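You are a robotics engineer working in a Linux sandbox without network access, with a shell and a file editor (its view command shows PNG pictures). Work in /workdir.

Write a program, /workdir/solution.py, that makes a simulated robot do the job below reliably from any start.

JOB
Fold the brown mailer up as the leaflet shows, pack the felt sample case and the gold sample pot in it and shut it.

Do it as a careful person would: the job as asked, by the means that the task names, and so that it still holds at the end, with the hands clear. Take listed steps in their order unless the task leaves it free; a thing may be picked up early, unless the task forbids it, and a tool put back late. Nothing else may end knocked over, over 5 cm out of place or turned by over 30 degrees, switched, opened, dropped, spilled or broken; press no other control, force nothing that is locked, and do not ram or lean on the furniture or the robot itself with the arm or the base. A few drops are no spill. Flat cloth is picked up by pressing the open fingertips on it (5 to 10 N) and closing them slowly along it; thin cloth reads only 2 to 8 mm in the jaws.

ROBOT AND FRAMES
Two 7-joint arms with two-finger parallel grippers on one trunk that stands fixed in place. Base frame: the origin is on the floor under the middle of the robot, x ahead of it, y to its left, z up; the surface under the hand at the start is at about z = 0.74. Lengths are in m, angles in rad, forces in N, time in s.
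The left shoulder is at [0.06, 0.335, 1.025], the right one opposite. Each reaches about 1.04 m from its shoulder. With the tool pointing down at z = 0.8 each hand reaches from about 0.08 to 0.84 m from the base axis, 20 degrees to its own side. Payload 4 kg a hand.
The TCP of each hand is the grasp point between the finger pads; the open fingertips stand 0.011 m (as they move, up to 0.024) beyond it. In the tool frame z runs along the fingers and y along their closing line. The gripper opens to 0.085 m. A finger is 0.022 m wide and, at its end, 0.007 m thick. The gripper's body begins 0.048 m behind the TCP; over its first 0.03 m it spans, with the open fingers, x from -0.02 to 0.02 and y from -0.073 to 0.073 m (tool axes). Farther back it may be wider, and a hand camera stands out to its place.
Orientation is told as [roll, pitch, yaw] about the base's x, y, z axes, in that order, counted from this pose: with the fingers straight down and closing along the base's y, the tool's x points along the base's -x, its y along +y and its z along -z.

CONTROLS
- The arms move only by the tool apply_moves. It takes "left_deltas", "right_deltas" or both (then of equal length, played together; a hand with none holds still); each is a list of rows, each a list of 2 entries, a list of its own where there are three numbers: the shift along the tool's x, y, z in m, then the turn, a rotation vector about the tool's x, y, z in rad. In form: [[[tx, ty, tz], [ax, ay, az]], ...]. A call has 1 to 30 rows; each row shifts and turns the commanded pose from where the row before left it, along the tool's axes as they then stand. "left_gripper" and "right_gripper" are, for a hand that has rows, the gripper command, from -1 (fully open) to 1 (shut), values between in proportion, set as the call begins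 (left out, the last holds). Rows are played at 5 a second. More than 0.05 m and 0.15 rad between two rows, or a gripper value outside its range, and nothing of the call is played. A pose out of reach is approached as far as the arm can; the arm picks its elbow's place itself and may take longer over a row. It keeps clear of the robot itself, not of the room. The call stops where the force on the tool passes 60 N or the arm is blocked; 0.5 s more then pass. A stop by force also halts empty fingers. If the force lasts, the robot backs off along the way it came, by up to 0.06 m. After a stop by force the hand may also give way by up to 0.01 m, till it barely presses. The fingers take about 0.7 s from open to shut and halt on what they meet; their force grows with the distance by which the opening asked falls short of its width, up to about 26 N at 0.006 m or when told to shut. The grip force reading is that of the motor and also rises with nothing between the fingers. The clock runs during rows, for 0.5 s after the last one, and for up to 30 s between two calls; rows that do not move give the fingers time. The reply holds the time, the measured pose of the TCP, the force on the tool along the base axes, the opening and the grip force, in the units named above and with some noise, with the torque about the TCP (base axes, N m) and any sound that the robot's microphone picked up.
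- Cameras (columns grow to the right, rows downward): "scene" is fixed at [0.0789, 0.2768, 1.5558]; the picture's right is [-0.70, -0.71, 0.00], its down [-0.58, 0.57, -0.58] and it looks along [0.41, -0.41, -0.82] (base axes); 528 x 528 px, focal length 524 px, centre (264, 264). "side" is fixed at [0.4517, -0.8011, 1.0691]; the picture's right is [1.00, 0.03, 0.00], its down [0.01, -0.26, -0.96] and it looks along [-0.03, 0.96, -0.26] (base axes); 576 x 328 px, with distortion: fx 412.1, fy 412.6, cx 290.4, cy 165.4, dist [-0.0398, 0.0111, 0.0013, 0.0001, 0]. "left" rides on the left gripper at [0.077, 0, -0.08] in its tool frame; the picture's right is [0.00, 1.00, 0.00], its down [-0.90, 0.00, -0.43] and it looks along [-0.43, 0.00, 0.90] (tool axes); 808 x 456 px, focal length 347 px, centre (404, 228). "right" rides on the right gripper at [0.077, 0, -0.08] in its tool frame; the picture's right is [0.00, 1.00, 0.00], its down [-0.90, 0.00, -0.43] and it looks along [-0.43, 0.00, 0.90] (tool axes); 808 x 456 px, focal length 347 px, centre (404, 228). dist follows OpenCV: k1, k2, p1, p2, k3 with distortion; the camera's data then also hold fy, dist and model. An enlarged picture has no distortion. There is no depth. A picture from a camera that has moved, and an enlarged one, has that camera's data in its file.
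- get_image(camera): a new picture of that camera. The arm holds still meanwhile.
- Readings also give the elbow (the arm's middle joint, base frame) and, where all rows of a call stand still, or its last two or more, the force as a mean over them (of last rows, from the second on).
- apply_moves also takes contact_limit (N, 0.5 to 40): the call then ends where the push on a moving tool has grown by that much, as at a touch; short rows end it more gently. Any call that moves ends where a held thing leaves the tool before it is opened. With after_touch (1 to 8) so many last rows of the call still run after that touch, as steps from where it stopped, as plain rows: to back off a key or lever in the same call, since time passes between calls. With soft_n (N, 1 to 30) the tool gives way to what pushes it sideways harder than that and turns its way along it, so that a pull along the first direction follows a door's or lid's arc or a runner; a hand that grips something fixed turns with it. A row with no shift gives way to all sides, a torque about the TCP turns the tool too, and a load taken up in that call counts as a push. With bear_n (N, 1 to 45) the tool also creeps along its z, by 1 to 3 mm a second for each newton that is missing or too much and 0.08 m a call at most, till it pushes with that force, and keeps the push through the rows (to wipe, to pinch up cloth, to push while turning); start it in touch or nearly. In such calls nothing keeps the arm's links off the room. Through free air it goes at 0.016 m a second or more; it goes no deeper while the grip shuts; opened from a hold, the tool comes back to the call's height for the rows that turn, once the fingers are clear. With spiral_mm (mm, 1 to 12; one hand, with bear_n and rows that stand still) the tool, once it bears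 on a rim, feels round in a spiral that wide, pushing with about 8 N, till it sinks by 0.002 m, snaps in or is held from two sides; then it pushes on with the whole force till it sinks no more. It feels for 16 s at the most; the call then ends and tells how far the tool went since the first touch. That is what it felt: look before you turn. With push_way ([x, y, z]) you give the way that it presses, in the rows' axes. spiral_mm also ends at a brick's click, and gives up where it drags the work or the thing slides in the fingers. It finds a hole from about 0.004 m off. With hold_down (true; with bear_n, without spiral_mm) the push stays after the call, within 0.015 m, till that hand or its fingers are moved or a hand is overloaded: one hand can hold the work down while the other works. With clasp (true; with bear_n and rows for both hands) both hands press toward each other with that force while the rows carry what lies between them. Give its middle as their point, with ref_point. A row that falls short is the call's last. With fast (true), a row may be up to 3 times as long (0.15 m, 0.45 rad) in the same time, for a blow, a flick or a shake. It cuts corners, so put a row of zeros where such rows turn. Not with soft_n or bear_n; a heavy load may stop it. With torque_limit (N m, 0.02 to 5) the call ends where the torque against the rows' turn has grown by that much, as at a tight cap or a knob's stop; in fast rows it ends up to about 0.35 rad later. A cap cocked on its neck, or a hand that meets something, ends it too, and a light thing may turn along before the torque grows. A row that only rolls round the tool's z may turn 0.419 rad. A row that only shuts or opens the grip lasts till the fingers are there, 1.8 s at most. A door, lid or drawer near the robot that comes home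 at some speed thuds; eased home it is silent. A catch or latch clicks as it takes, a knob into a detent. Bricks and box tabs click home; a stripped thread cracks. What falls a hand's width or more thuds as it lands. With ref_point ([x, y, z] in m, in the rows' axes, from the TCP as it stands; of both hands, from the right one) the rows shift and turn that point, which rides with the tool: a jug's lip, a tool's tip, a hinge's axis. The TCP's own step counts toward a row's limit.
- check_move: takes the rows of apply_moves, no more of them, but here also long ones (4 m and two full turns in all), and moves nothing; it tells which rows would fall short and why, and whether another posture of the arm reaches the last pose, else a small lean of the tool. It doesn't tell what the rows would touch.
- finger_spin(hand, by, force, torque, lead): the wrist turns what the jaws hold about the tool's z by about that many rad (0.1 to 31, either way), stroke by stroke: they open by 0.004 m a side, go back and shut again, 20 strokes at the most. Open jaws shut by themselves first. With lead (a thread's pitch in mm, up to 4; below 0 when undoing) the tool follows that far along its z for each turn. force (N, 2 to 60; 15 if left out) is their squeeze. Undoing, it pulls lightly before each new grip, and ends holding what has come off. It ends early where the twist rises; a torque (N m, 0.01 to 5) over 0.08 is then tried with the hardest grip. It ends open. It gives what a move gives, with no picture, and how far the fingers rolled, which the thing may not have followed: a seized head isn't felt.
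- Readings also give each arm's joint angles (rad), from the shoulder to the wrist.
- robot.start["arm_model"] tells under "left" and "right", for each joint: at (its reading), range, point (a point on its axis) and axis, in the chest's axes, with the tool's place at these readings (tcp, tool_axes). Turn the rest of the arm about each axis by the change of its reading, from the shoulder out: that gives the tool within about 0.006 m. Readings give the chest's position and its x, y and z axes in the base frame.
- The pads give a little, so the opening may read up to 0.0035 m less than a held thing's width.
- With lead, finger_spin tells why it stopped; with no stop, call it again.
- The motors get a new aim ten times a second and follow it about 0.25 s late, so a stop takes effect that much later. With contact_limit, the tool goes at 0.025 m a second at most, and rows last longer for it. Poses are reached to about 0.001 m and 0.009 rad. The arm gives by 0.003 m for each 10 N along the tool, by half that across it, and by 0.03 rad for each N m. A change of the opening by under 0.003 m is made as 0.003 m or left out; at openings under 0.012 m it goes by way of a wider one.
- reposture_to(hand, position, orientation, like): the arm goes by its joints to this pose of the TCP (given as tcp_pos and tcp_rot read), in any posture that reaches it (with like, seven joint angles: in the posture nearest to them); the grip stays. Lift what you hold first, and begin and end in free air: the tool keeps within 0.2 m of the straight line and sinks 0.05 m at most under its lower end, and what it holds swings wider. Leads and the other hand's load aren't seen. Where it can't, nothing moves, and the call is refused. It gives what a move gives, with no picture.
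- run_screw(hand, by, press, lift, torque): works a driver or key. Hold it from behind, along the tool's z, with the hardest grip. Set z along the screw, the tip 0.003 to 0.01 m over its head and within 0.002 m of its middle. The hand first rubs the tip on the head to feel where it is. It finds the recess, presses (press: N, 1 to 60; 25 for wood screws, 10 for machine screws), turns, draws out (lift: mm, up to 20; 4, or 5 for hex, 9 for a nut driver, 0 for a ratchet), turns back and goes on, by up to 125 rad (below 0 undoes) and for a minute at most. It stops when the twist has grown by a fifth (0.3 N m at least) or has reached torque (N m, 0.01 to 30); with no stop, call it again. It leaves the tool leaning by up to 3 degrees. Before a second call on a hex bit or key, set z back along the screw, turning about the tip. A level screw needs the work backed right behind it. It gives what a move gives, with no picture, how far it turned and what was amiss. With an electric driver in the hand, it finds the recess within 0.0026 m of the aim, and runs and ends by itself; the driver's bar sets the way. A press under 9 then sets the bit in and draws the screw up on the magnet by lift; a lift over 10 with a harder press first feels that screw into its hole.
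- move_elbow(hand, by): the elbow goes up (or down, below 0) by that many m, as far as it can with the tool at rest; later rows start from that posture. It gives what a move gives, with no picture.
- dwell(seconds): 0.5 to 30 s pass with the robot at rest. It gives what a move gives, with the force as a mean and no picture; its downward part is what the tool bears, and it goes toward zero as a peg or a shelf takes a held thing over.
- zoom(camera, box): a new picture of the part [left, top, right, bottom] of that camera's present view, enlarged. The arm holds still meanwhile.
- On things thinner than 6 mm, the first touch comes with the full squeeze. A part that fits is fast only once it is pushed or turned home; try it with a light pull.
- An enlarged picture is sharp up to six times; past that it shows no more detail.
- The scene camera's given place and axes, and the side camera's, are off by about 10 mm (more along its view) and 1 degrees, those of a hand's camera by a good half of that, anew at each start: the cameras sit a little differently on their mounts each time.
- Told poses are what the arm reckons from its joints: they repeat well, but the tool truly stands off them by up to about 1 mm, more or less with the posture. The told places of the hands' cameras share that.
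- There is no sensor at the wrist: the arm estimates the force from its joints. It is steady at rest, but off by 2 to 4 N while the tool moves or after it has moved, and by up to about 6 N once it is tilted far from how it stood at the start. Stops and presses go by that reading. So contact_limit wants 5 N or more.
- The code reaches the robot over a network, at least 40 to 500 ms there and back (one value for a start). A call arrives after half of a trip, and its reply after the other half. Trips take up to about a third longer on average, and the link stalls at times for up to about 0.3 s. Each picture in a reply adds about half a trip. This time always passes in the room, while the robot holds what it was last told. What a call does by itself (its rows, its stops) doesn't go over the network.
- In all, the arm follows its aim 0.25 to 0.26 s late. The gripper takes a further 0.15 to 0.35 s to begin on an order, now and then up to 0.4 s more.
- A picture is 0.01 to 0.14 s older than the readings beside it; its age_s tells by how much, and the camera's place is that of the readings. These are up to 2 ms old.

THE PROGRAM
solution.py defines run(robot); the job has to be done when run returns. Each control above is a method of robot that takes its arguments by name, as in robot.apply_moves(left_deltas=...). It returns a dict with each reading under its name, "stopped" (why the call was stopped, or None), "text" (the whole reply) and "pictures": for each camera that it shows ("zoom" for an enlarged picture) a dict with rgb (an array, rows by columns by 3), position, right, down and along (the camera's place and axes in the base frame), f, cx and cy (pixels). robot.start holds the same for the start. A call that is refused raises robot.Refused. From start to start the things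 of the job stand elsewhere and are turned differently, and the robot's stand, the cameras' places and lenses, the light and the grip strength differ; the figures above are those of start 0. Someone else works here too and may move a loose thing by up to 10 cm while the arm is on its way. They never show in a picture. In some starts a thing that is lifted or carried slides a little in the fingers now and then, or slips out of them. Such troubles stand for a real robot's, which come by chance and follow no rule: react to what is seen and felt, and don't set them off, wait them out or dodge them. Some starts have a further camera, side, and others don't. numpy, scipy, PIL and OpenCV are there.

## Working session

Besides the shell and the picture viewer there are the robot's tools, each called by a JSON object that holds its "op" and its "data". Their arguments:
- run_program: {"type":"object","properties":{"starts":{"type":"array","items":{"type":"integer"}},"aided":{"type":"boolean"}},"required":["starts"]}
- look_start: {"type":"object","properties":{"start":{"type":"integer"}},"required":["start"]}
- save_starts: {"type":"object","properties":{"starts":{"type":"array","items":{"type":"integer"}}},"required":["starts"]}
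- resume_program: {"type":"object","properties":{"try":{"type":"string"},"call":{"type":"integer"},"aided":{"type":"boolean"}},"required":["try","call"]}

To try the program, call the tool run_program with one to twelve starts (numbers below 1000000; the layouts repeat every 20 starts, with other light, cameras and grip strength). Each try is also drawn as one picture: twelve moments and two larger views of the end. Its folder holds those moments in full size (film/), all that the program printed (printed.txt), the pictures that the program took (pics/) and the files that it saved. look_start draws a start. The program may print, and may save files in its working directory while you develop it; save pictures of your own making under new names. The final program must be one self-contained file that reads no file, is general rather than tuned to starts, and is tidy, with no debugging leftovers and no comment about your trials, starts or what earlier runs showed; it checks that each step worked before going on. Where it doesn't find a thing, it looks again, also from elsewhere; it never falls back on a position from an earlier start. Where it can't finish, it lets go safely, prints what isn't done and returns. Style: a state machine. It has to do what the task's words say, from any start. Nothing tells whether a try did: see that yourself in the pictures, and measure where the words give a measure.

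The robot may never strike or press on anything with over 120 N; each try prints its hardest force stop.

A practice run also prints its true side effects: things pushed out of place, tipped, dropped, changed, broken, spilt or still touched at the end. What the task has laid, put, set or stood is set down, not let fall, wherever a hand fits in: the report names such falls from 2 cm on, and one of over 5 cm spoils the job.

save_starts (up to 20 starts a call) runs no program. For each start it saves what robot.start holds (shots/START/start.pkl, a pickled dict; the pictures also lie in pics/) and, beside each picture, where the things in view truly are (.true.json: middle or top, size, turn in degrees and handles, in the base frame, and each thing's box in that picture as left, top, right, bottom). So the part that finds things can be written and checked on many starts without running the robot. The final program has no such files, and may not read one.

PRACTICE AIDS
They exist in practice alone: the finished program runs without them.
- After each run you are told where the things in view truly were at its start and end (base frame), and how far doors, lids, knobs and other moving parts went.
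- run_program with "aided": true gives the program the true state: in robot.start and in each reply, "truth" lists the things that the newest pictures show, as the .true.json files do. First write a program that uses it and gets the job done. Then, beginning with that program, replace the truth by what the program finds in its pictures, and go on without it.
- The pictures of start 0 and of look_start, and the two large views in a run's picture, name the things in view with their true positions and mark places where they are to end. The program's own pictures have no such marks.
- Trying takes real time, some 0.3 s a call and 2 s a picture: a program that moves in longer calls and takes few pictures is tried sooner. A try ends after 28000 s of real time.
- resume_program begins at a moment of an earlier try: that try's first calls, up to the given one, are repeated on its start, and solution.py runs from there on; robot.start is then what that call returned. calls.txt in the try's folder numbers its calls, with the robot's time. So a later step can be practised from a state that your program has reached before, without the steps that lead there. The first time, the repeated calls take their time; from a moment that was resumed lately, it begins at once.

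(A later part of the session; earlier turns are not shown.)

```bash
cd /workdir; cat dev/fold.py
```

```text
# ---------------------------------------------------------------- folding
# The mailer's frame: x along the front wall, y toward the lid, z up from the table (mm).

CARD = 2.8
HALF_X, HALF_Y, WALL, LID = 93.2, 56.5, 59.2, 109.3
FRONT, INWARD, BACK, OUTWARD = -90, -180, -270, -360      # where a hand's camera stands


class Flap:
    """A panel that lies flat beyond a crease: a point of the crease, the way out, its length."""

    def __init__(self, crease, outward, length=0.0):
        self.crease, self.outward, self.length = np.array(crease, float), np.array(outward, float), length

    def point(self, angle, radius, below=CARD / 2):
        """A point of its underside when it is raised by this angle."""
        out = radius * cos(angle) + below * sin(angle)
        return np.array([*(self.crease + out * self.outward), CARD / 2 + radius * sin(angle) - below * cos(angle)])


class Folder:
    """The moves that fold the mailer."""

    def __init__(self, arms):
        self.arms = arms
        self.frame = None

    def note(self, tag):
        pass

    def at(self, hand, *where, **more):
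        return hand.place(self.frame, *where, **more)

    def parked(self, hand, spin):
        return self.at(hand, (200, -60, 150), spin, width=0)

    def park(self, spins):
        """Takes hands to their sides of the mailer and rolls them there."""
        paths = {}
        for hand, spin in spins.items():
            spot = self.parked(hand, spin)
            paths[hand] = [np.r_[spot[:3], hand.aim[3], 0, 0], spot]
        self.arms.travel(paths)

    def hold(self, hand, spot, spin, lean, width, force=32):
        """Presses the blank on the table with the fingertips."""
        above = self.at(hand, (spot[0], spot[1] + 0.3 * min(lean[1], 0) * 4, 95), spin, lean, width=width)
        self.arms.travel({hand: [above, self.at(hand, (*spot, 16), spin, lean, width=width)]}, {hand: width})
        self.arms.touch(hand, 25)
        self.arms.bear(hand, force)

    def hold_base(self, hand, spot=(28, -10), lean=(12, -3)):
        self.hold(hand, spot, FRONT, lean, 0)

    def slide(self, frames, spots):
        """Both hands press a fingertip on the blank and take it along through these frames."""
        def pose(hand, frame, z):
            level = Frame(*frame.world((*spots[hand], 0)), -90)
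            return hand.place(level, (0, 0, z), OUTWARD, (6, 0), width=0)
        hands = self.arms.hands
        self.arms.travel({h: [pose(h, self.frame, z) for z in (110, 14)] for h in hands}, {h: 0 for h in hands})
        heights = {}
        for hand in hands:
            self.arms.touch(hand)
            heights[hand] = hand.pose[2] - pose(hand, self.frame, 0)[2]
        self.arms.move({h: pose(h, self.frame, heights[h] - 5) for h in hands}, step=5)
        self.arms.move({h: [pose(h, frame, heights[h] - 5) for frame in frames] for h in hands}, step=14)
        self.note("slid")
        self.arms.travel({h: [h.shifted(z=12), h.shifted(z=110)] for h in hands})

    def lift(self, hand, flap, spin, angle, width=OPEN, lean=4):
        """Presses a finger pad against the flap's edge and swings the edge off the table."""
        def pose(a, radius):
            return self.at(hand, flap.point(a, radius), spin, lean * flap.outward, (*(width / 2 * flap.outward), 0), width=width)
        start = pose(0, flap.length + 6)
        self.arms.travel({hand: [start + [0, 0, z, 0, 0, 0] for z in (95, 12)]}, {hand: width})
        self.arms.touch(hand)
        level = np.array([0, 0, hand.aim[2] - 0.5 - start[2], 0, 0, 0])
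        arc = [pose(a, flap.length - 7.5) + level for a in (0, 4, 8, 14, *np.linspace(22, angle, 6))]
        self.arms.move({hand: [start + level] + arc}, step=7)
        self.note("lifted")
        self.arms.move({hand: [pose(a, flap.length + 7) for a in (angle - 8, 45, 30)]}, step=20)

    def crease(self, hand, pose, start):
        """Pushes a wall nearly flat on the base, so that it springs back to upright."""
        self.arms.move({hand: [pose(a) for a in (*range(start, 151, 15), 163)]}, step=12)
        self.arms.press_to(hand, pose(163))
        self.note("creased")
        self.arms.move({hand: [pose(a) for a in (140, 115, 90, 70)]}, step=20)

    def swing_lid(self, hand, holder):
        self.hold(holder, (5, 80), OUTWARD, (20, 0), OPEN)
        self.lift(hand, Flap((20, HALF_Y + WALL + LID), (0, 1), 52.5), OUTWARD, 66)

        def fork(at):
            return self.at(hand, at, OUTWARD, (0, 12), (0, 30, 0), width=60)

        def grip(back, tip, pull=0):
            root = Flap((20, HALF_Y), (0, 1)).point(back, WALL + LID + pull, 0)
            return self.at(hand, root + [0, 22 * cos(back + tip), 22 * sin(back + tip)], OUTWARD,
                           (0, 90 - back - tip), width=CARD)
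        self.arms.move({hand: [fork((20, 287, 45)), fork((20, 280, 6))]}, {hand: 60})
        self.arms.move({hand: [fork((20, 264, 14)), fork((20, 254, 20))]}, step=8)
        self.arms.move({hand: grip(0, 78)}, {hand: 0}, step=5)
        self.note("pinched")
        self.arms.ease_off(holder, 45)
        self.arms.move({holder: self.at(holder, (185, 0, 40), OUTWARD, (14, 0), width=50)}, {holder: 50})
        self.hold(holder, (185, 0), OUTWARD, (14, 0), 50)
        self.arms.move({hand: [grip(b, 78 - 0.8 * b, min(b / 15, 3)) for b in range(10, 131, 10)]}, step=25)
        self.note("swung")
        self.arms.move({hand: [grip(b, 0.6 * (85 - b), 0) for b in (115, 100, 80, 64)]}, step=25)
        self.arms.move({}, {hand: 40})
        self.arms.move({hand: hand.drawn_back(60)})
        self.note("let go")

    def back_wall(self, hand):
        def pose(at, lean):
            return self.at(hand, at, BACK, (0, lean), (0, -11, 0), width=0)
        flap = Flap((-10, HALF_Y), (0, 1))
        self.arms.move({hand: [pose((60, 200, 260), 10), pose((0, 170, 100), 25), pose((-10, 135, 36), 30)]}, {hand: 0})
        self.note("behind")
        self.crease(hand, lambda a: pose(flap.point(a, 48), np.interp(a, (90, 150), (28, 10))), 60)
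        self.arms.travel({hand: [pose((0, 130, 60), 25), pose((215, 125, 120), 10), self.at(hand, (225, 0, 150), BACK, width=0)]})

    def front_wall(self, hand):
        def pose(at):
            return self.at(hand, at, OUTWARD, (10, -6), (0, 6.7, 0), width=0)
        flap = Flap((32, -HALF_Y), (0, -1), 58.6)
        self.lift(hand, flap, OUTWARD, 66, 44, 8)
        self.arms.move({hand: [pose((32, -132, 45)), pose((32, -128, 8))]}, {hand: 0})
        self.note("behind")
        self.arms.move({hand: pose((32, -108, 8))}, step=12)
        self.crease(hand, lambda a: pose(flap.point(a, 48)), 30)
        self.arms.travel({hand: pose((32, -100, 95))})

    def sweep_ear(self, hand, way, spin, low, angles, outward, backward):
        """Sweeps an ear inward, pushing low and sliding upward, so that its wall does not tip over."""
        self.arms.move({hand: [
            self.at(hand, (90 + 38 * cos(a), way * (HALF_Y - 38 * sin(a)), low + np.interp(a, (0, 120), (0, 12))), spin,
                    (np.interp(a, angles, outward), np.interp(a, angles, backward)), width=0)
            for a in range(-75, 121, 15)]}, step=15)
        self.note("ear")

    def back_ear(self, hand):
        def pose(at, lean):
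            return self.at(hand, at, OUTWARD, lean, width=0)
        self.arms.travel({hand: [pose((150, -70, 95), (15, 0)), pose((165, 10, 50), (30, 0)), pose((152, 112, 16), (30, 14)),
                                 pose((98, 116, 11), (12, 24))]}, {hand: 0})
        self.sweep_ear(hand, 1, OUTWARD, 11, (-75, -40, -15, 10, 45, 90), (10, 16, 27, 32, 34, 36), (24, 24, 16, 4, -10, -22))
        self.arms.move({hand: [pose((100, 10, 23), (36, -22)), pose((160, -20, 70), (10, -10))]})

    def front_ear(self, hand):
        def pose(at, lean):
            return self.at(hand, at, FRONT, lean, width=0)
        self.arms.travel({hand: [pose((110, -118, 100), (6, -6)), pose((94, -114, 9), (6, -8))]}, {hand: 0})
        self.sweep_ear(hand, -1, FRONT, 7, (-45, 0, 90), (6, 12, 22), (-8, -8, -5))
        self.arms.move({hand: [pose((100, -12, 19), (20, -6)), pose((160, -20, 70), (8, -6))]})

    def roll_side(self, hand):
        def pose(x, z, lean, width=0):
            return self.at(hand, (x, -12, z), FRONT, (lean, -12), (-width / 2 - 6.7, 0, 0), width=width)
        self.lift(hand, Flap((159.1, -12), (1, 0), 57.2), FRONT, 70)
        self.arms.travel({hand: [pose(225, 40, 15), pose(218, 10, 15)]}, {hand: 0})
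        self.arms.move({hand: [pose(190, 14, 17), pose(172, 45, 18), pose(145, 72, 18)]}, step=12)
        self.arms.move({}, {hand: 72})
        self.note("spread")
        self.arms.move({hand: [pose(90, 90, 18, 72), pose(64, 84, 20, 72), pose(54, 72, 22, 72)]}, step=12)
        self.note("over")
        for inner, outer in (((60, 70), (108, 48)), ((62, 68), (95, 50)), ((70, 54), (94.6, 42)),
                             ((77, 40), (94.6, 33)), ((81, 20), (94.6, 20))):
            self.astride(hand, inner, outer)
            self.note("roll")

    def astride(self, hand, inner, outer):
        """Puts one fingertip inside the side wall and one outside it, each at its (x, z)."""
        gap = np.subtract(outer, inner)
        width, (x, z) = np.hypot(*gap), np.add(inner, outer) / 2
        lean = np.degrees(np.arctan2(-gap[1], gap[0]))
        y = np.interp(z, (20, 60), (-19, -14))
        self.arms.move({hand: self.at(hand, (x, y, z), FRONT, (lean, -14), width=width)}, {hand: width}, step=8)

    def seat_tabs(self, hand, helper):
        """One hand keeps the inner wall upright while the other presses the wall's top till the tabs click."""
        def press(x, z):
            return self.at(helper, (-x, 28, z), FRONT, (np.interp(x, (-20, 70), (20, 50)), -14), (7, 0, -1), width=0)
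        self.arms.ease_off(helper, 45)
        self.arms.travel({helper: [press(-20, 75), press(25, 88), press(70, 82), press(88, 78), press(88, 69)]})
        self.arms.clicks = 0
        for force in (22, 28, 34):
            self.arms.move({helper: helper.pushing(press(88, 63), [0, 0, -force])}, step=4)
            self.note("press")
            self.arms.move({hand: self.at(hand, (89.8, -19, 20), FRONT, (0, -14), width=9.6)}, {hand: 0})
            self.arms.move({hand: [hand.aim] * 2})
            self.note("shut")
            self.astride(hand, (81.8, 20), (96.2, 20))
            self.note("open")
            if self.arms.clicks:
                break
        self.arms.move({helper: press(88, 72)}, step=6)
        self.arms.travel({helper: [press(70, 85), press(25, 95), press(-20, 110), self.at(helper, (140, -30, 140), FRONT, (5, -8), width=0)]})
        self.arms.move({hand: self.at(hand, (89.8, -19, 20), FRONT, (0, -14), width=26)}, {hand: 26})
        self.arms.travel({hand: [hand.shifted(z=55), self.at(hand, (120, -20, 120), FRONT, (15, -8), width=0)]})
        self.note("free")

    def beside_lid(self, hand, x, y, z, width):
        """A hand that comes from the side, with its front finger's pad edge at (x, y) from the upright lid."""
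        return self.at(hand, (x, HALF_Y + y, z), WING_SPIN, (WING_LEAN, 0), (0, -width / 2, 0), width=width)

    def pinch_lid(self, hand):
        self.arms.travel({hand: [self.beside_lid(hand, x, -35, 128, 70) for x in (170, 75)]}, {hand: 70})
        self.arms.move({hand: self.beside_lid(hand, 66, -1.4, 128, CARD)}, {hand: 0}, step=45)

    def fold_wing(self, hand):
        def pose(x, y, width=48):
            return self.beside_lid(hand, x, y, 124, width)
        self.arms.travel({hand: [pose(175, 26), pose(112, 24)]}, {hand: 48})
        self.note("behind")
        self.arms.move({hand: [pose(114, 0), pose(106, -22), pose(86, -36), pose(66, -36), pose(52, -30)]}, step=10)
        self.note("swept")
        self.arms.move({hand: pose(50, -4, 5)}, {hand: 0}, step=45)
        self.arms.move({hand: [hand.aim] * 3})
        self.note("flat")

    def leave_wing(self, hand):
        def pose(x, y, width):
            return self.beside_lid(hand, x, y, 124, width)
        self.arms.move({hand: [pose(56, -30, 48), pose(80, -36, 48), pose(170, -30, 48)]}, {hand: 48}, step=15)
        self.note("left wing")

    def fold_tuck(self, hand):
        def pose(angle, radius=36):
            return self.beside_lid(hand, 55, 8 * cos(angle) - radius * sin(angle), 170 + radius * cos(angle) + 13 * sin(angle), 0)
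        self.arms.travel({hand: [self.beside_lid(hand, x, 30, 205, 0) for x in (170, 55)]}, {hand: 0})
        self.note("behind")
        self.arms.move({hand: [pose(a) for a in range(0, 106, 15)]}, step=12)
        self.note("tuck")
        self.arms.move({hand: [pose(70, 42), pose(30, 45), self.beside_lid(hand, 170, 0, 215, 0)]}, step=25)
        self.note("tuck rest")


WING_SPIN, WING_LEAN = -180, 72
```

```bash
cd /workdir; cat dev/seq.py dev/real.py dev/t1.py
```

```text
def between(a,b,n=8): return [Frame(*(a.origin+(b.origin-a.origin)*t),a.yaw+(b.yaw-a.yaw)*t) for t in np.linspace(0,1,n+1)[1:]]
def slide_to(f,locate,goal,spots):
    for _ in range(3):
        f.frame=locate()
        if np.linalg.norm(f.frame.origin-goal.origin)<15 and abs(f.frame.yaw-goal.yaw)<4: return
        far=Frame(*(goal.origin+0.15*(goal.origin-f.frame.origin)),goal.yaw+0.15*(goal.yaw-f.frame.yaw))
        f.slide(between(f.frame,far,4),spots)
def phase1(f,A,L,R,locate,xt,y):
    f.frame=Frame(xt+60,y,740,-90); f.park({L:FRONT,R:FRONT}); A.tuck_elbow(); f.park({L:OUTWARD,R:OUTWARD})
    slide_to(f,locate,Frame(xt,y,740,-90),{L:(-120,10),R:(120,10)})
    A.travel({L:f.at(L,(150,60,130),OUTWARD,(15,0)),R:f.at(R,(150,200,130),OUTWARD,(0,0))})
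    f.swing_lid(R,L); f.back_wall(R); f.note('back')
    A.ease_off(L,45); f.park({L:OUTWARD,R:OUTWARD})
def phase2(f,A,L,R,locate,xw,y):
    slide_to(f,locate,Frame(xw,y,740,-90),{L:(-180,-15),R:(180,-15)})
    f.park({L:OUTWARD,R:FRONT})
    f.hold_base(R,(50,21),(14,-17)); f.frame=locate(); f.front_wall(L); f.note('front')
    f.back_ear(L); f.park({L:FRONT}); f.front_ear(L); f.note('ears'); A.ease_off(R,80); f.park({R:OUTWARD})
    f.hold_base(L); f.frame=locate(); f.back_ear(R); f.park({R:FRONT}); f.front_ear(R); f.note('ears')
def phase3(f,A,L,R,locate):
    f.roll_side(R); f.seat_tabs(R,L)
    A.travel({L:f.parked(L,FRONT)}); f.frame=locate(); f.hold_base(R); f.frame=locate()
    f.roll_side(L); f.seat_tabs(L,R)
    f.park({R:FRONT,L:FRONT})


# ---- development helpers
from PIL import Image
from scipy.optimize import least_squares
SHORT={'front wall':'front','back wall':'back','lid':'lid','tuck flap':'tuck'}
for _s in('left','right'):
    for _k,_v in {'front ear':'fe','back ear':'be','lid wing':'wing','outer wall':'out','wall top':'top','inner wall':'in'}.items(): SHORT[_s+' '+_k]=_s[0]+_v
class Spy:
    def __init__(s,robot): s.r=robot; s.start=robot.start; s.Refused=robot.Refused; s.n=0; s.elb=0
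    def __getattr__(s,k):
        def call(**a):
            q=getattr(s.r,k)(**a); s.n+=1
            if 'left_elbow' in q: s.elb=max(s.elb,q['left_elbow'][1]*1000)
            if k in('apply_moves','reposture_to','dwell'):
                for l in q['text'].split('\n'):
                    if l.strip() and not l.startswith(('time','left_','right_','chest','left joints','right joints')) and 'as much as was asked' not in l and 'stops so far' not in l: print('  #',s.n,l[:200])
            return q
        return call
class Dev:
    def __init__(s,robot):
        s.robot=Spy(robot); s.arms=Arms(s.robot); s.imgs=[]; s.yaw=None; s.at=np.array([430,0,800.]); s.cams=['side' if 'side' in robot.start.get('pictures',{'side':0}) else 'scene']; s.half=170
        s.campics={}
        for h in s.arms.hands:
            est=-180-h.side*np.degrees(2.44-s.arms.reply[h.name+'_joint angles'][6]); h.aim[3]+=360*round((est-h.aim[3])/360); h.pose[3]=h.aim[3]
    def cam(s,name):
        if name not in s.campics: s.campics[name]=s.robot.get_image(camera=name)['pictures'][name]
        return s.campics[name]
    def pic(s,name,tag=''):
        if name in('left','right'): q=s.robot.get_image(camera=name); im=q['pictures'][name]['rgb']
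        else:
            c=s.cam(name); d=s.at/1000-c['position']; z=d@c['along']; u=d@c['right']/z*c['f']+c['cx']; v=d@c['down']/z*c['f']+c['cy']; h=s.half/1000/z*c['f']; H,W=c['rgb'].shape[:2]
            q=s.robot.zoom(camera=name,box=[max(0,int(u-h*1.25)),max(0,int(v-h)),min(W-1,int(u+h*1.25)),min(H-1,int(v+h))]); im=q['pictures']['zoom']['rgb']
        im=cv2.resize(im,(420,int(420*im.shape[0]/im.shape[1])),interpolation=cv2.INTER_AREA); im=np.clip(im*(130/np.median(im)),0,255).astype('uint8')
        cv2.putText(im,tag,(4,16),0,0.55,(255,0,0),2); s.imgs.append(im)
        return {t['name'].replace('brown mailer ',''):t for t in q.get('truth',[])}
    def note(s,tag):
        T={}
        for c in s.cams: T.update(s.pic(c,tag))
        s.T=T; b=T.get('brown mailer',{})
        print(f'{tag:9s} #{s.robot.n} t{s.arms.reply["time"]:.0f}',b.get('centre'),b.get('yaw'),b.get('tilt'),' '.join(f'{SHORT[k]}{t["now"]:.0f}' for k,t in sorted(T.items()) if k in SHORT and abs(t['now'])>2),
              *[f'{h.name[0].upper()}{h.force.round().astype(int).tolist()}w{h.opening:.0f}e{(h.pose-h.aim)[:3].round().astype(int).tolist()}'.replace(' ','') for h in s.arms.hands],f'E{s.robot.elb:.0f}'); s.robot.elb=0
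    def frame(s):
        T={}
        for c in {*s.cams,'scene'}:
            T.update({t['name'].replace('brown mailer ',''):t for t in s.robot.get_image(camera=c).get('truth',[])})
        b=T['brown mailer']; K={'front wall':(0,-56.5),'back wall':(0,56.5),'left outer wall':(-93.2,0),'right outer wall':(93.2,0)}
        for k,sg in(('left',-1),('right',1)):
            if abs(T.get(k+' outer wall',{}).get('now',9))<1: K[k+' wall top']=(sg*152.3,0); K[k+' inner wall']=(sg*159.1,0)
        def f(p):
            F=Frame(p[0],p[1],0,p[2]); e=[F.world([*v,0])[:2]-np.array(T[k]['pivot'][:2])*1000 for k,v in K.items() if k in T]
            return np.concatenate(e+[p[:2]-np.array(b['centre'][:2])*1000,[p[2]-b['yaw']]])
        p=least_squares(f,[b['centre'][0]*1000,b['centre'][1]*1000,b['yaw']]).x; print('frame',p.round(1)); s.at=np.array([p[0]+30,p[1],830]); s.T=T
        return Frame(p[0],p[1],740,p[2])
    def sheet(s,name='sheet.png',cols=4):
        if not s.imgs: return
        H=max(i.shape[0] for i in s.imgs); f=[np.pad(i,((0,H-i.shape[0]),(0,0),(0,0))) for i in s.imgs]; f+=[f[0]*0]*(-len(f)%cols)
        Image.fromarray(np.vstack([np.hstack(f[i:i+cols]) for i in range(0,len(f),cols)])).save(name); s.imgs=[]
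def run(robot):
    d=Dev(robot); f=Folder(d.arms); f.note=d.note
    try: trial(d,f,d.arms,*d.arms.hands)
    except Trouble as e: print('TROUBLE',e); d.note('trouble')
    finally: d.sheet()
def trial(d,f,A,L,R):
    d.half=200; F=d.frame(); pot=np.array(d.T['gold sample pot']['centre'])*1000
    y=max(-55,pot[1]+(295 if 330<pot[0]<520 else 250))
    phase1(f,A,L,R,d.frame,345,y); d.sheet('s1.png')
    d.half=130
    phase2(f,A,L,R,d.frame,455,y); d.sheet('s2.png')
    phase3(f,A,L,R,d.frame)
```

View /workdir/runs/031_start14/sheet.png

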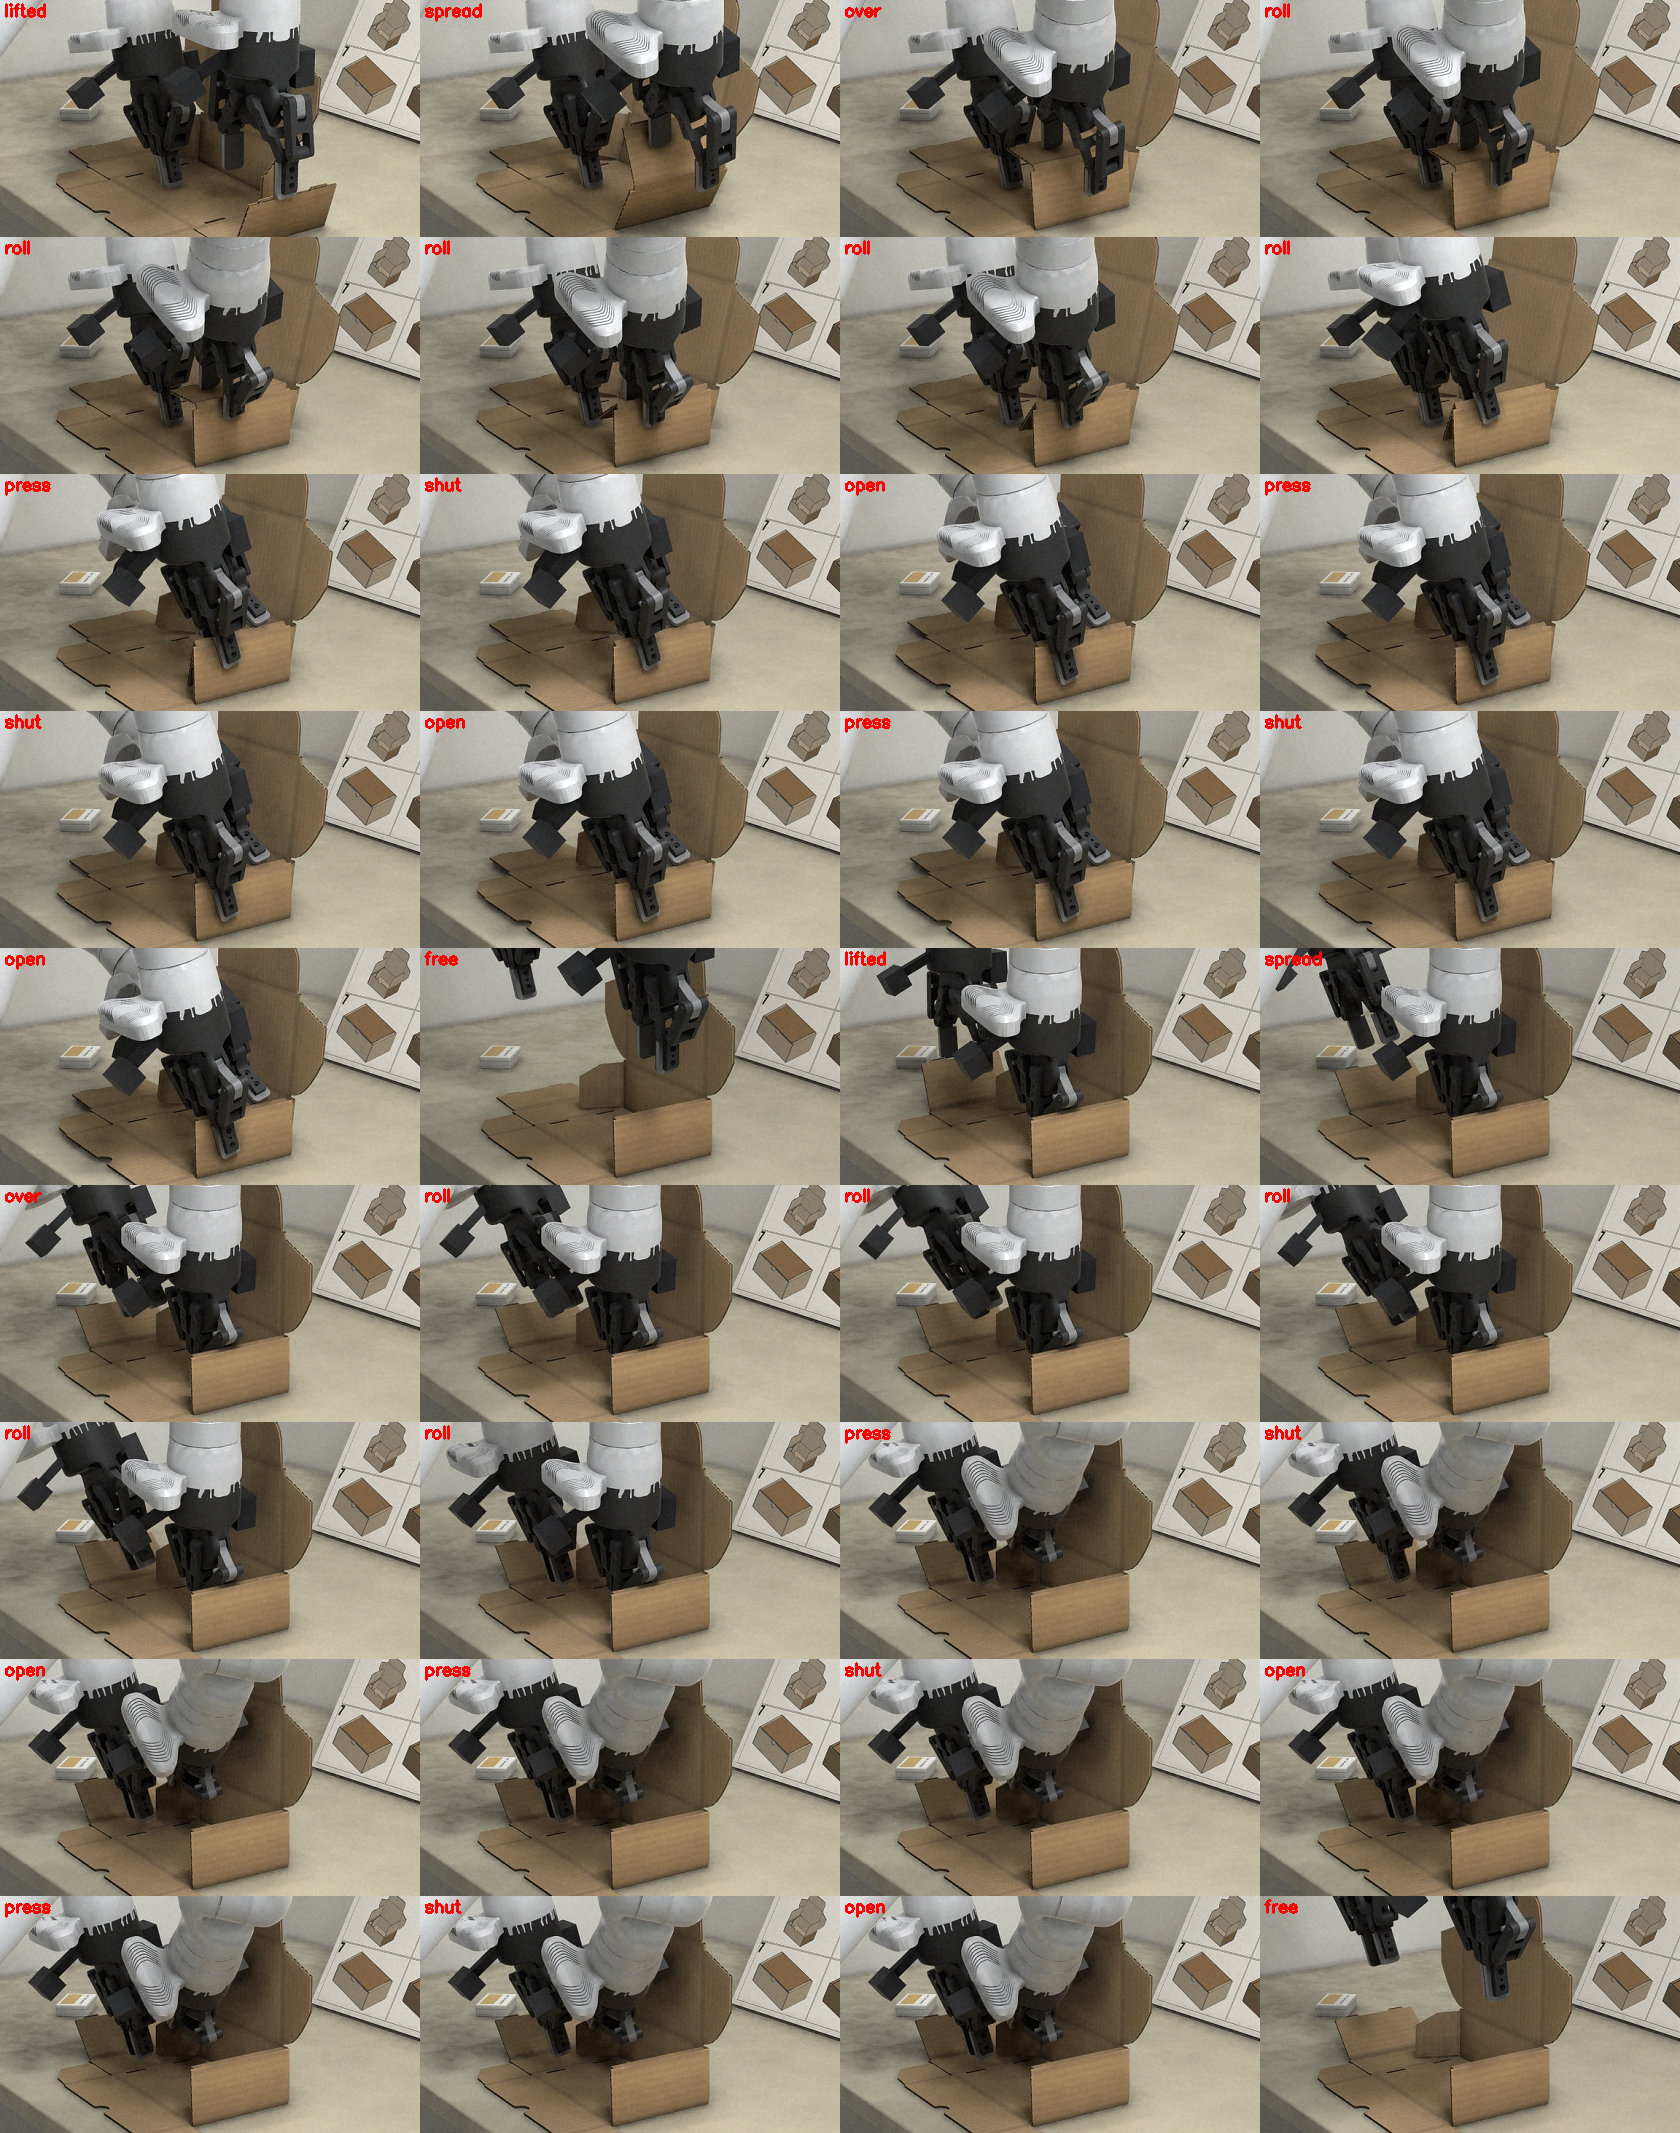

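```bash
cd /workdir; grep -v '^  #' runs/031_start14/printed.txt | cut -c1-230; ls runs; ls runs/031_start14
```

```text
frame [466.4 -17.7 -96.6]
frame [466.4 -17.7 -96.6]
slid      #14 t19 [0.362, -0.01, 0.741] -94.0 0  L[5,-1,11]w0e[4,-1,4] R[3,-2,12]w0e[4,0,4] E369
frame [360.3 -10.  -94. ]
slid      #23 t29 [0.351, -0.01, 0.741] -92.0 0  L[6,2,10]w0e[5,0,5] R[3,-2,11]w0e[3,0,4] E164
frame [348.8 -10.7 -91.8]
lifted    #34 t45 [0.348, -0.011, 0.741] -92.0 0 tuck59 L[-4,5,31]w86e[0,-1,0] R[7,-4,6]w86e[5,-3,4] E191
pinched   #39 t51 [0.348, -0.011, 0.741] -92.0 0 tuck77 L[-4,5,31]w86e[0,-1,0] R[2,-1,3]w3e[0,-1,3] E92
swung     #47 t66 [0.347, -0.012, 0.741] -92.0 0 back125 lid7 tuck-28 L[-2,1,32]w52e[0,0,-1] R[0,-1,4]w3e[0,0,0] E189
let go    #51 t73 [0.347, -0.012, 0.742] -92.0 0 back58 tuck4 L[-2,2,32]w52e[0,0,-1] R[0,-1,-1]w40e[0,0,-1] E179
behind    #53 t78 [0.347, -0.012, 0.742] -92.0 0 back58 tuck4 L[-3,2,32]w52e[0,0,-1] R[1,-2,-2]w0e[0,0,-1] E179
creased   #60 t87 [0.347, -0.012, 0.741] -92.0 0 back163 lbe-77 rbe-77 L[-3,2,32]w52e[0,0,-1] R[15,-7,37]w0e[15,2,20] E179
back      #63 t93 [0.347, -0.012, 0.742] -92.0 0 back92 lbe-37 rbe-37 L[-3,2,33]w52e[0,0,-1] R[-1,-2,-1]w0e[1,0,0] E179
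frame [347.  -12.3 -91.8]
slid      #74 t110 [0.433, -0.012, 0.742] -90.0 0 lbe-37 rbe-37 L[-6,2,11]w0e[-1,0,5] R[-5,-2,11]w0e[-2,0,5] E206
frame [433.9 -12.4 -90.3]
slid      #83 t120 [0.451, -0.011, 0.742] -90.0 0 lbe-37 rbe-37 L[-5,0,11]w0e[-1,0,5] R[-6,-3,10]w0e[-2,0,5] E131
frame [451.  -11.3 -90. ]
frame [451.2 -10.9 -90. ]
lifted    #96 t140 [0.454, -0.011, 0.741] -91.0 0 back86 rbe-37 L[0,1,-1]w44e[1,-1,0] R[-2,-6,31]w0e[1,0,0] E147
behind    #99 t144 [0.454, -0.011, 0.741] -91.0 0 back86 lbe-37 rbe-37 L[-1,-1,-1]w0e[1,-1,0] R[-2,-6,30]w0e[1,1,0] E83
creased   #103 t151 [0.454, -0.01, 0.741] -91.0 0 back86 lbe-37 rbe-37 L[-1,0,0]w0e[1,-1,0] R[-2,-5,30]w0e[1,1,0] E80
front     #106 t154 [0.454, -0.01, 0.741] -91.0 0 back86 lbe-37 rbe-37 L[0,1,0]w0e[1,-1,0] R[-2,-5,30]w0e[1,1,0] E121
ear       #109 t162 [0.454, -0.01, 0.741] -91.0 0 back83 lbe129 rbe-37 L[-1,3,0]w0e[1,0,-1] R[-2,-5,31]w0e[1,1,0] E177
ear       #115 t178 [0.454, -0.01, 0.741] -91.0 0 back82 lbe68 rbe-37 L[0,-1,-1]w0e[0,0,0] R[-2,-5,32]w0e[2,1,0] E445
ears      #117 t179 [0.454, -0.01, 0.741] -91.0 0 back82 lbe68 rbe-37 L[1,-1,0]w0e[-1,1,0] R[-2,-5,33]w0e[2,1,0] E424
frame [453.4 -11.1 -91. ]
ear       #128 t200 [0.453, -0.011, 0.741] -91.0 0 back84 lbe68 rbe130 L[-6,8,33]w0e[0,0,-1] R[0,-2,-1]w0e[-1,0,1] E423
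ear       #133 t213 [0.454, -0.012, 0.741] -91.0 0 back84 lbe68 rbe66 L[-6,8,32]w0e[1,0,-1] R[0,0,-2]w0e[-1,0,0] E321
ears      #135 t215 [0.454, -0.012, 0.741] -91.0 0 back84 lbe68 rbe66 L[-5,7,32]w0e[1,-1,-1] R[1,-2,1]w0e[0,0,-1] E320
lifted    #139 t224 [0.454, -0.012, 0.741] -91.0 0 back84 lbe68 rbe66 rin65 L[-5,7,32]w0e[0,0,0] R[-2,-12,17]w86e[1,-6,6] E320
spread    #144 t232 [0.454, -0.012, 0.741] -91.0 0 back74 lbe68 rbe78 rin50 rout58 rtop8 L[-5,7,32]w0e[0,0,0] R[-1,-2,0]w72e[-1,-1,0] E320
over      #146 t235 [0.454, -0.012, 0.741] -91.0 0 back74 lbe68 rbe102 rin72 rout94 rtop13 L[-5,7,32]w0e[0,0,0] R[2,-2,3]w72e[0,-1,1] E320
roll      #148 t236 [0.454, -0.012, 0.741] -91.0 0 back74 lbe68 rbe92 rin77 rout91 rtop11 L[-5,7,33]w0e[0,0,0] R[2,-2,0]w53e[0,-1,1] E320
roll      #150 t238 [0.454, -0.012, 0.741] -91.0 0 back74 lbe68 rbe89 rin84 rout89 rtop10 L[-5,6,32]w0e[0,0,0] R[0,0,1]w38e[-1,0,1] E320
roll      #152 t240 [0.454, -0.012, 0.741] -91.0 0 back74 lbe68 rbe89 rin117 rout88 rtop6 L[-5,7,33]w0e[0,0,0] R[0,-3,1]w29e[1,-1,1] E320
roll      #154 t241 [0.454, -0.012, 0.741] -91.0 0 back74 lbe68 rbe90 rin126 rout90 rtop9 L[-5,6,32]w0e[0,0,0] R[3,0,19]w24e[2,2,9] E320
roll      #156 t242 [0.454, -0.012, 0.741] -91.0 0 back75 lbe68 rbe90 rin119 rout90 rtop28 L[-4,6,31]w0e[0,0,0] R[-3,-7,47]w21e[4,2,24] E320
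press     #161 t250 [0.454, -0.012, 0.741] -91.0 0 back78 lbe68 rbe89 rin112 rout89 rtop48 tuck4 L[-5,4,22]w0e[1,-3,13] R[-1,-5,32]w19e[4,1,16] E339
shut      #164 t252 [0.454, -0.012, 0.742] -91.0 0 back80 lbe68 rbe89 rin115 rout90 rtop53 tuck4 L[-5,6,22]w0e[2,-2,12] R[-1,-5,29]w15e[4,1,14] E272
open      #166 t254 [0.453, -0.013, 0.743] -90.0 1 back80 lbe68 rbe89 rin113 rout90 rtop58 tuck4 L[-3,4,19]w0e[2,-2,11] R[-2,0,0]w16e[0,0,0] E271
press     #168 t256 [0.454, -0.013, 0.743] -90.0 1 back81 lbe68 rbe89 rin112 rout90 rtop60 tuck4 L[-4,4,22]w0e[2,-2,14] R[-2,-2,0]w16e[0,-1,0] E271
shut      #171 t258 [0.455, -0.013, 0.742] -91.0 0 back82 lbe68 rbe90 rin116 rout90 rtop64 tuck4 L[-4,6,22]w0e[3,-1,13] R[-1,-5,0]w9e[0,-2,0] E272
open      #173 t260 [0.455, -0.013, 0.743] -91.0 1 back82 lbe68 rbe90 rin104 rout90 rtop69 tuck4 L[-3,5,22]w0e[2,-2,13] R[0,-4,2]w14e[1,-1,0] E271
press     #175 t261 [0.455, -0.013, 0.743] -91.0 1 back82 lbe68 rbe90 rin103 rout90 rtop71 tuck4 L[-3,5,26]w0e[3,-2,16] R[0,-4,2]w14e[1,-1,0] E271
shut      #178 t264 [0.456, -0.014, 0.742] -91.0 0 back83 lbe68 rbe90 rin109 rout90 rtop71 tuck4 L[-4,7,26]w0e[3,-1,16] R[1,-6,1]w9e[1,-2,0] E272
open      #180 t267 [0.456, -0.014, 0.743] -91.0 1 back83 lbe68 rbe90 rin99 rout90 rtop80 tuck4 L[-3,6,24]w0e[3,-2,15] R[0,-5,1]w14e[1,-1,0] E271
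free      #185 t276 [0.458, -0.012, 0.741] -93.0 0 lbe68 rbe90 rin95 rout90 rtop84 tuck4 L[0,1,0]w0e[1,-1,0] R[0,0,-2]w26e[0,0,0] E415
frame [457.9 -12.5 -92.6]
frame [457.8 -13.2 -92.4]
lifted    #197 t292 [0.458, -0.014, 0.741] -92.0 0 back88 lbe68 lin64 rbe90 rin95 rout90 rtop85 L[-1,10,13]w86e[0,5,6] R[-5,-3,32]w0e[0,-1,0] E445
spread    #202 t300 [0.458, -0.014, 0.741] -92.0 0 back88 lbe68 lin40 rbe90 rin94 rout90 rtop85 L[0,1,0]w72e[0,0,0] R[-5,-3,32]w0e[1,-1,0] E477
over      #204 t302 [0.458, -0.014, 0.741] -92.0 0 back88 lbe68 lin40 rbe90 rin94 rout90 rtop85 L[0,1,0]w72e[0,0,0] R[-5,-3,31]w0e[1,-1,0] E409
roll      #206 t303 [0.458, -0.014, 0.741] -92.0 0 back88 lbe68 lin40 rbe90 rin94 rout89 rtop85 L[0,1,0]w53e[-1,0,0] R[-5,-3,33]w0e[1,-1,0] E389
roll      #208 t305 [0.458, -0.014, 0.741] -92.0 0 back88 lbe68 lin40 rbe90 rin94 rout89 rtop85 L[-1,1,0]w37e[0,-1,1] R[-5,-3,32]w0e[1,-1,0] E431
roll      #210 t307 [0.458, -0.014, 0.741] -92.0 0 back88 lbe68 lin40 rbe90 rin94 rout89 rtop86 L[1,0,1]w27e[-1,-1,0] R[-5,-3,32]w0e[1,-1,0] E421
roll      #212 t309 [0.458, -0.014, 0.741] -92.0 0 back88 lbe68 lin40 rbe90 rin94 rout89 rtop86 L[-1,1,0]w19e[-1,0,0] R[-5,-3,32]w0e[1,-1,0] E396
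roll      #214 t310 [0.458, -0.014, 0.741] -92.0 0 back88 lbe68 lin40 rbe90 rin94 rout89 rtop86 L[1,0,1]w13e[-1,0,0] R[-4,-2,32]w0e[1,-1,0] E293
press     #219 t317 [0.457, -0.015, 0.741] -92.0 0 back88 lbe68 lin40 rin94 rtop85 tuck4 L[2,0,1]w13e[0,0,0] R[-1,-1,-2]w0e[-1,0,0] E294
shut      #222 t320 [0.457, -0.015, 0.741] -92.0 0 back88 lbe68 lin40 rin94 rtop85 tuck4 L[2,0,0]w0e[0,0,0] R[-1,-1,-2]w0e[-1,0,0] E294
open      #224 t321 [0.457, -0.015, 0.741] -92.0 0 back88 lbe68 lin40 rin94 rtop85 tuck4 L[2,0,0]w14e[0,0,0] R[-1,-1,-2]w0e[-1,0,0] E293
press     #226 t322 [0.457, -0.015, 0.741] -92.0 0 back88 lbe68 lin40 rin94 rtop85 tuck4 L[2,0,0]w14e[0,0,0] R[0,0,-2]w0e[0,0,0] E293
shut      #229 t325 [0.457, -0.015, 0.741] -92.0 0 back88 lbe68 lin40 rin94 rtop85 tuck4 L[2,-1,0]w0e[0,0,0] R[0,0,-2]w0e[0,0,0] E294
open      #231 t326 [0.457, -0.015, 0.741] -92.0 0 back88 lbe68 lin40 rin94 rtop85 tuck4 L[2,0,0]w14e[0,0,0] R[-1,0,-2]w0e[0,0,0] E293
press     #233 t328 [0.457, -0.015, 0.741] -92.0 0 back88 lbe68 lin40 rin94 rtop85 tuck4 L[2,0,0]w14e[0,0,0] R[1,0,-2]w0e[-1,1,0] E293
shut      #236 t330 [0.457, -0.015, 0.741] -92.0 0 back88 lbe68 lin40 rin94 rtop85 tuck4 L[2,0,0]w0e[0,0,0] R[1,0,-1]w0e[-1,1,0] E294
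open      #238 t332 [0.457, -0.015, 0.741] -92.0 0 back88 lbe68 lin40 rin94 rtop85 tuck4 L[2,0,0]w14e[0,0,0] R[1,0,-1]w0e[-1,1,0] E293
free      #243 t339 [0.457, -0.015, 0.741] -92.0 0 lbe68 lin40 rbe90 rin94 rout90 rtop85 L[0,0,-1]w26e[0,0,0] R[-1,-2,-2]w0e[0,0,0] E451
002_start14
003_start14
004_start14
005_start14
006_start14
007_start14
008_start14
009_start14
010_start14
011_start14
012_start14
013_start14
014_start14
015_start14
016_start14
017_start14
018_start14
019_start0
020_start14
021_start14
022_start14
023_start14
024_start14
025_start14
026_start14
027_start14
028_start14
029_start14
030_start14
030_start17
031_start14
031_start17
calls.txt
film
film.png
pics
printed.txt
s1.png
s2.png
sheet.png
solution.py
```

```bash
cd /workdir; python3 -c "
import pickle,numpy as np
s=pickle.load(open('shots/14/start.pkl','rb'))
for h in('left','right'):
    m=s['arm_model'][h]
    for j in m['joints'] if 'joints' in m else m: print(j)
    print({k:v for k,v in m.items() if k!='joints'})
"; cat dev/ik.py; cat dev/k2.py; cat dev/lay.py | head -40
```

```text
at
range
point
axis
slides
tcp
tool_axes
{'at': [-0.15917, 0.57055, -0.78365, 1.47166, 0.41207, 1.26693, 2.47331], 'range': [[-3.05433, 3.05433], [-2.19911, 2.19911], [-3.05433, 3.05433], [0.03491, 2.53073], [-3.05433, 3.05433], [-2.04204, 2.04204], [-3.05433, 3.05433]], 'point': [[0.06, 0.33, -0.1284], [0.0591, 0.3353, 0.0], [0.1703, 0.3596, 0.1771], [0.2795, 0.3726, 0.3565], [0.4328, 0.2443, 0.297], [0.5121, 0.1816, 0.2655], [0.5123, 0.1814, 0.098]], 'axis': [[0.0, 0.0, -1.0], [-0.1585, 0.9874, 0.0], [0.5333, 0.0856, 0.8416], [0.4743, 0.7935, -0.3813], [0.7498, -0.591, -0.2973], [0.6193, 0.7851, 0.0012], [0.0022, -0.0003, -1.0]], 'slides': [False, False, False, False, False, False, False], 'tcp': [0.5127, 0.1814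, -0.044], 'tool_axes': [[-1.0, -0.0005, -0.0022], [-0.0005, 1.0, -0.0003], [0.0022, -0.0003, -1.0]]}
at
range
point
axis
slides
tcp
tool_axes
{'at': [-0.47229, 0.5496, -1.14982, 1.44094, 0.50161, 1.46782, 2.46947], 'range': [[-3.05433, 3.05433], [-2.19911, 2.19911], [-3.05433, 3.05433], [0.03491, 2.53073], [-3.05433, 3.05433], [-2.04204, 2.04204], [-3.05433, 3.05433]], 'point': [[0.06, -0.33, -0.1284], [0.0576, -0.3348, 0.0], [0.1525, -0.3905, 0.1794], [0.2472, -0.4359, 0.3618], [0.4064, -0.3025, 0.3438], [0.4889, -0.2369, 0.3331], [0.4892, -0.2368, 0.1656]], 'axis': [[0.0, 0.0, 1.0], [0.4549, 0.8906, 0.0], [-0.4652, 0.2376, -0.8527], [-0.5073, 0.7179, 0.4768], [-0.7796, -0.618, 0.1012], [-0.6214, 0.7835, -0.0019], [-0.0025, 0.0004, 1.0]], 'slides': [False, False, False, False, False, False, False], 'tcp': [0.4896, -0.2369, 0.0236], 'tool_axes': [[-1.0, 0.0016, -0.0025], [0.0016, 1.0, -0.0004], [0.0025, -0.0004, -1.0]]}
import numpy as np,pickle
from scipy.spatial.transform import Rotation as Rot
AM=pickle.load(open('/workdir/shots/0/start.pkl','rb'))['arm_model']
def rod(a,t):
    K=np.array([[0,-a[2],a[1]],[a[2],0,-a[0]],[-a[1],a[0],0]]); return np.eye(3)+np.sin(t)*K+(1-np.cos(t))*K@K
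class Arm:
    def __init__(s,h):
        m=AM[h]; s.at=np.array(m['at']); s.q=s.at.copy(); s.rng=np.array(m['range']); s.pt=np.array(m['point'])+[0,0,1.025]; s.ax=np.array(m['axis']); s.ax/=np.linalg.norm(s.ax,axis=1)[:,None]
        s.tcp=np.array(m['tcp'])+[0,0,1.025]; s.R=Rot.from_matrix(np.array(m['tool_axes'])).as_matrix()
    def fk(s,q):
        R=np.eye(3);t=np.zeros(3);P=[];A=[]
        for i in range(7):
            P.append(R@s.pt[i]+t);A.append(R@s.ax[i]); r=rod(s.ax[i],q[i]-s.at[i]); t=t+R@(s.pt[i]-r@s.pt[i]); R=R@r
        return R@s.tcp+t,R@s.R,np.array(P),np.array(A)
    def follow(s,p,R,n=6,k0=0.1):
        for k in range(n):
            c,C,P,A=s.fk(s.q); J=np.vstack([np.cross(A,c-P).T,0.3*A.T]); e=np.r_[p-c,0.3*Rot.from_matrix(R@C.T).as_rotvec()]
            lo,hi=s.q-s.rng[:,0],s.rng[:,1]-s.q
            g=np.maximum(0.45-lo,0)-np.maximum(0.45-hi,0)
            W=np.ones(7)
            for _ in range(2):
                Jw=J*W; Ji=Jw.T@np.linalg.inv(Jw@Jw.T+1e-5*np.eye(6)); dq=W*(Ji@e+(np.eye(7)-Ji@Jw)@g*k0*(k>0 or 0)*(s.moving if k else 0))
                W[(s.q+dq<s.rng[:,0])|(s.q+dq>s.rng[:,1])]=0
            if k==0: s.moving=min(1.2,np.linalg.norm(e)/0.01)
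            s.q=np.clip(s.q+np.clip(dq,-.2,.2),*s.rng.T)
        c,C,P,A=s.fk(s.q); s.P=P
        return np.linalg.norm(p-c)+0.3*Rot.from_matrix(R@C.T).magnitude()
    def swivel(s,d):
        c,C,P,A=s.fk(s.q); J=np.vstack([np.cross(A,c-P).T,0.3*A.T]); n=np.linalg.svd(J)[2][-1]
        v=np.cross(A[:3],P[3]-P[:3]).T@n[:3]; q=s.q.copy()
        s.q=s.q+n*0.03*np.sign(v@d); r=s.rng; s.rng=r*[[2,2]]; s.rng[3]=[-1,4]; s.follow(c,C,3,0); s.rng=r
        if (s.q<r[:,0]).any() or (s.q>r[:,1]).any() or (s.P[3]-P[3])@d<=0: s.q=q; s.P=P; return False
        return True
import sys; sys.path.insert(0,'dev')
from ik import *
from motion import *
H=Hand('left')
def go(a,p0,p1):
    for p in Arms.steps(p0,[p1],45,7.5): e=a.follow(p[:3]/1000,tool_axes(p))
    return e
K={'holder':((28,-10,3),-90,(12,-3),0),'slide':((180,-15,3),-90,(12,0),0),'slideO':((180,-15,3),-360,(12,0),0),'swinghold':((180,10,3),-360,(25,0),50),'lift':((175,-12,0),-90,(4,0),85),'behind':((225,-12,10),-90,(25,-12),0),'behind15':((225,-12,10),-90,(15,-12),0),'behind-110':((225,-12,10),-110,(20,-12),0),'spread':((145,-12,72),-90,(18,-12),0),
'over':((95,-12,72),-90,(22,-12),72),'astride':((84,-14,59),-90,(28,-14),53),'helper':((-88,28,63),-90,(50,-14),0),'ear48':((160,105,14),-100,(48,0),0),'earOut':((150,105,14),-360,(32,0),0),'earIn':((150,105,14),-180,(42,0),0),'wingIn':((150,56,124),-180,(72,0),48),'wingOut':((150,56,124),-360,(50,0),48),'case':((300,0,8),-180,(0,0),60)}
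for k,(at,spin,lean,w) in K.items():
    out=[]
    for y in(0,-40,-100,-150):
        a=Arm('left'); p0=np.array([489.6,301.7,1000.5,-180,0,0]); F=Frame(460,y,740,-90); p=H.place(F,at,spin,lean,width=w)
        p1=np.array([450,50,1000,p[3],0,0]); go(a,p0,p1); e=go(a,p1,p); nat=a.P[3][1]; q7=a.q[6]; best={}
        for _ in range(80):
            if a.q[6]<np.radians(158): best[158]=a.P[3][1]
            if not a.swivel(np.array([0,-1.,0])) or a.P[3][1]<0.25: break
        out.append(f'w{a.P[5][1]*1000:4.0f} nat{nat*1000:4.0f}(q7 {np.degrees(q7):4.0f}) min{best.get(158,np.nan)*1000:4.0f}/{a.P[3][1]*1000:4.0f}'+('!' if e>0.003 else ' '))
    print(f'{k:11s}',' | '.join(out))
import pickle,numpy as np,cv2,json,glob
from PIL import Image
S=380
def rect(p,z=0.74):
    Y,X=np.meshgrid(np.arange(0.55,-0.55,-1/S),np.arange(0.9,0.15,-1/S))
    P=np.stack([X,Y,0*X+z],-1)-p['position']; d=P@p['along']
    u=P@p['right']/d*p['f']+p['cx']-0.5; v=P@p['down']/d*p['f']+p['cy']-0.5
    u[d<=0]=-9
    return cv2.remap(p['rgb'],u.astype('f'),v.astype('f'),cv2.INTER_LINEAR)
ims=[]
for s in range(20):
    st=pickle.load(open(f'shots/{s}/start.pkl','rb'))
    o=rect(st['pictures']['scene']); o=np.clip(o*(150/np.median(o[o>0])),0,255).astype('uint8')
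    px=lambda x,y:(int((0.55-y)*S),int((0.9-x)*S))
    for x in(0.3,0.7): cv2.line(o,px(x,0.55),px(x,-0.55),(0,255,255),1)
    for y in(-0.22,0.22): cv2.line(o,px(0.3,y),px(0.7,y),(0,255,255),1)
    for f in glob.glob(f'shots/{s}/pics/*.true.json'):
        for t in json.load(open(f))['things']:
            if t['name'] in('felt sample case','gold sample pot'): cv2.circle(o,px(*t['centre'][:2]),12,(255,0,255),1)
    cv2.putText(o,str(s),(4,16),0,0.6,(255,255,0),2); ims.append(o)
Image.fromarray(np.vstack([np.hstack(ims[i:i+4]) for i in range(0,20,4)])).save('t.png')
```

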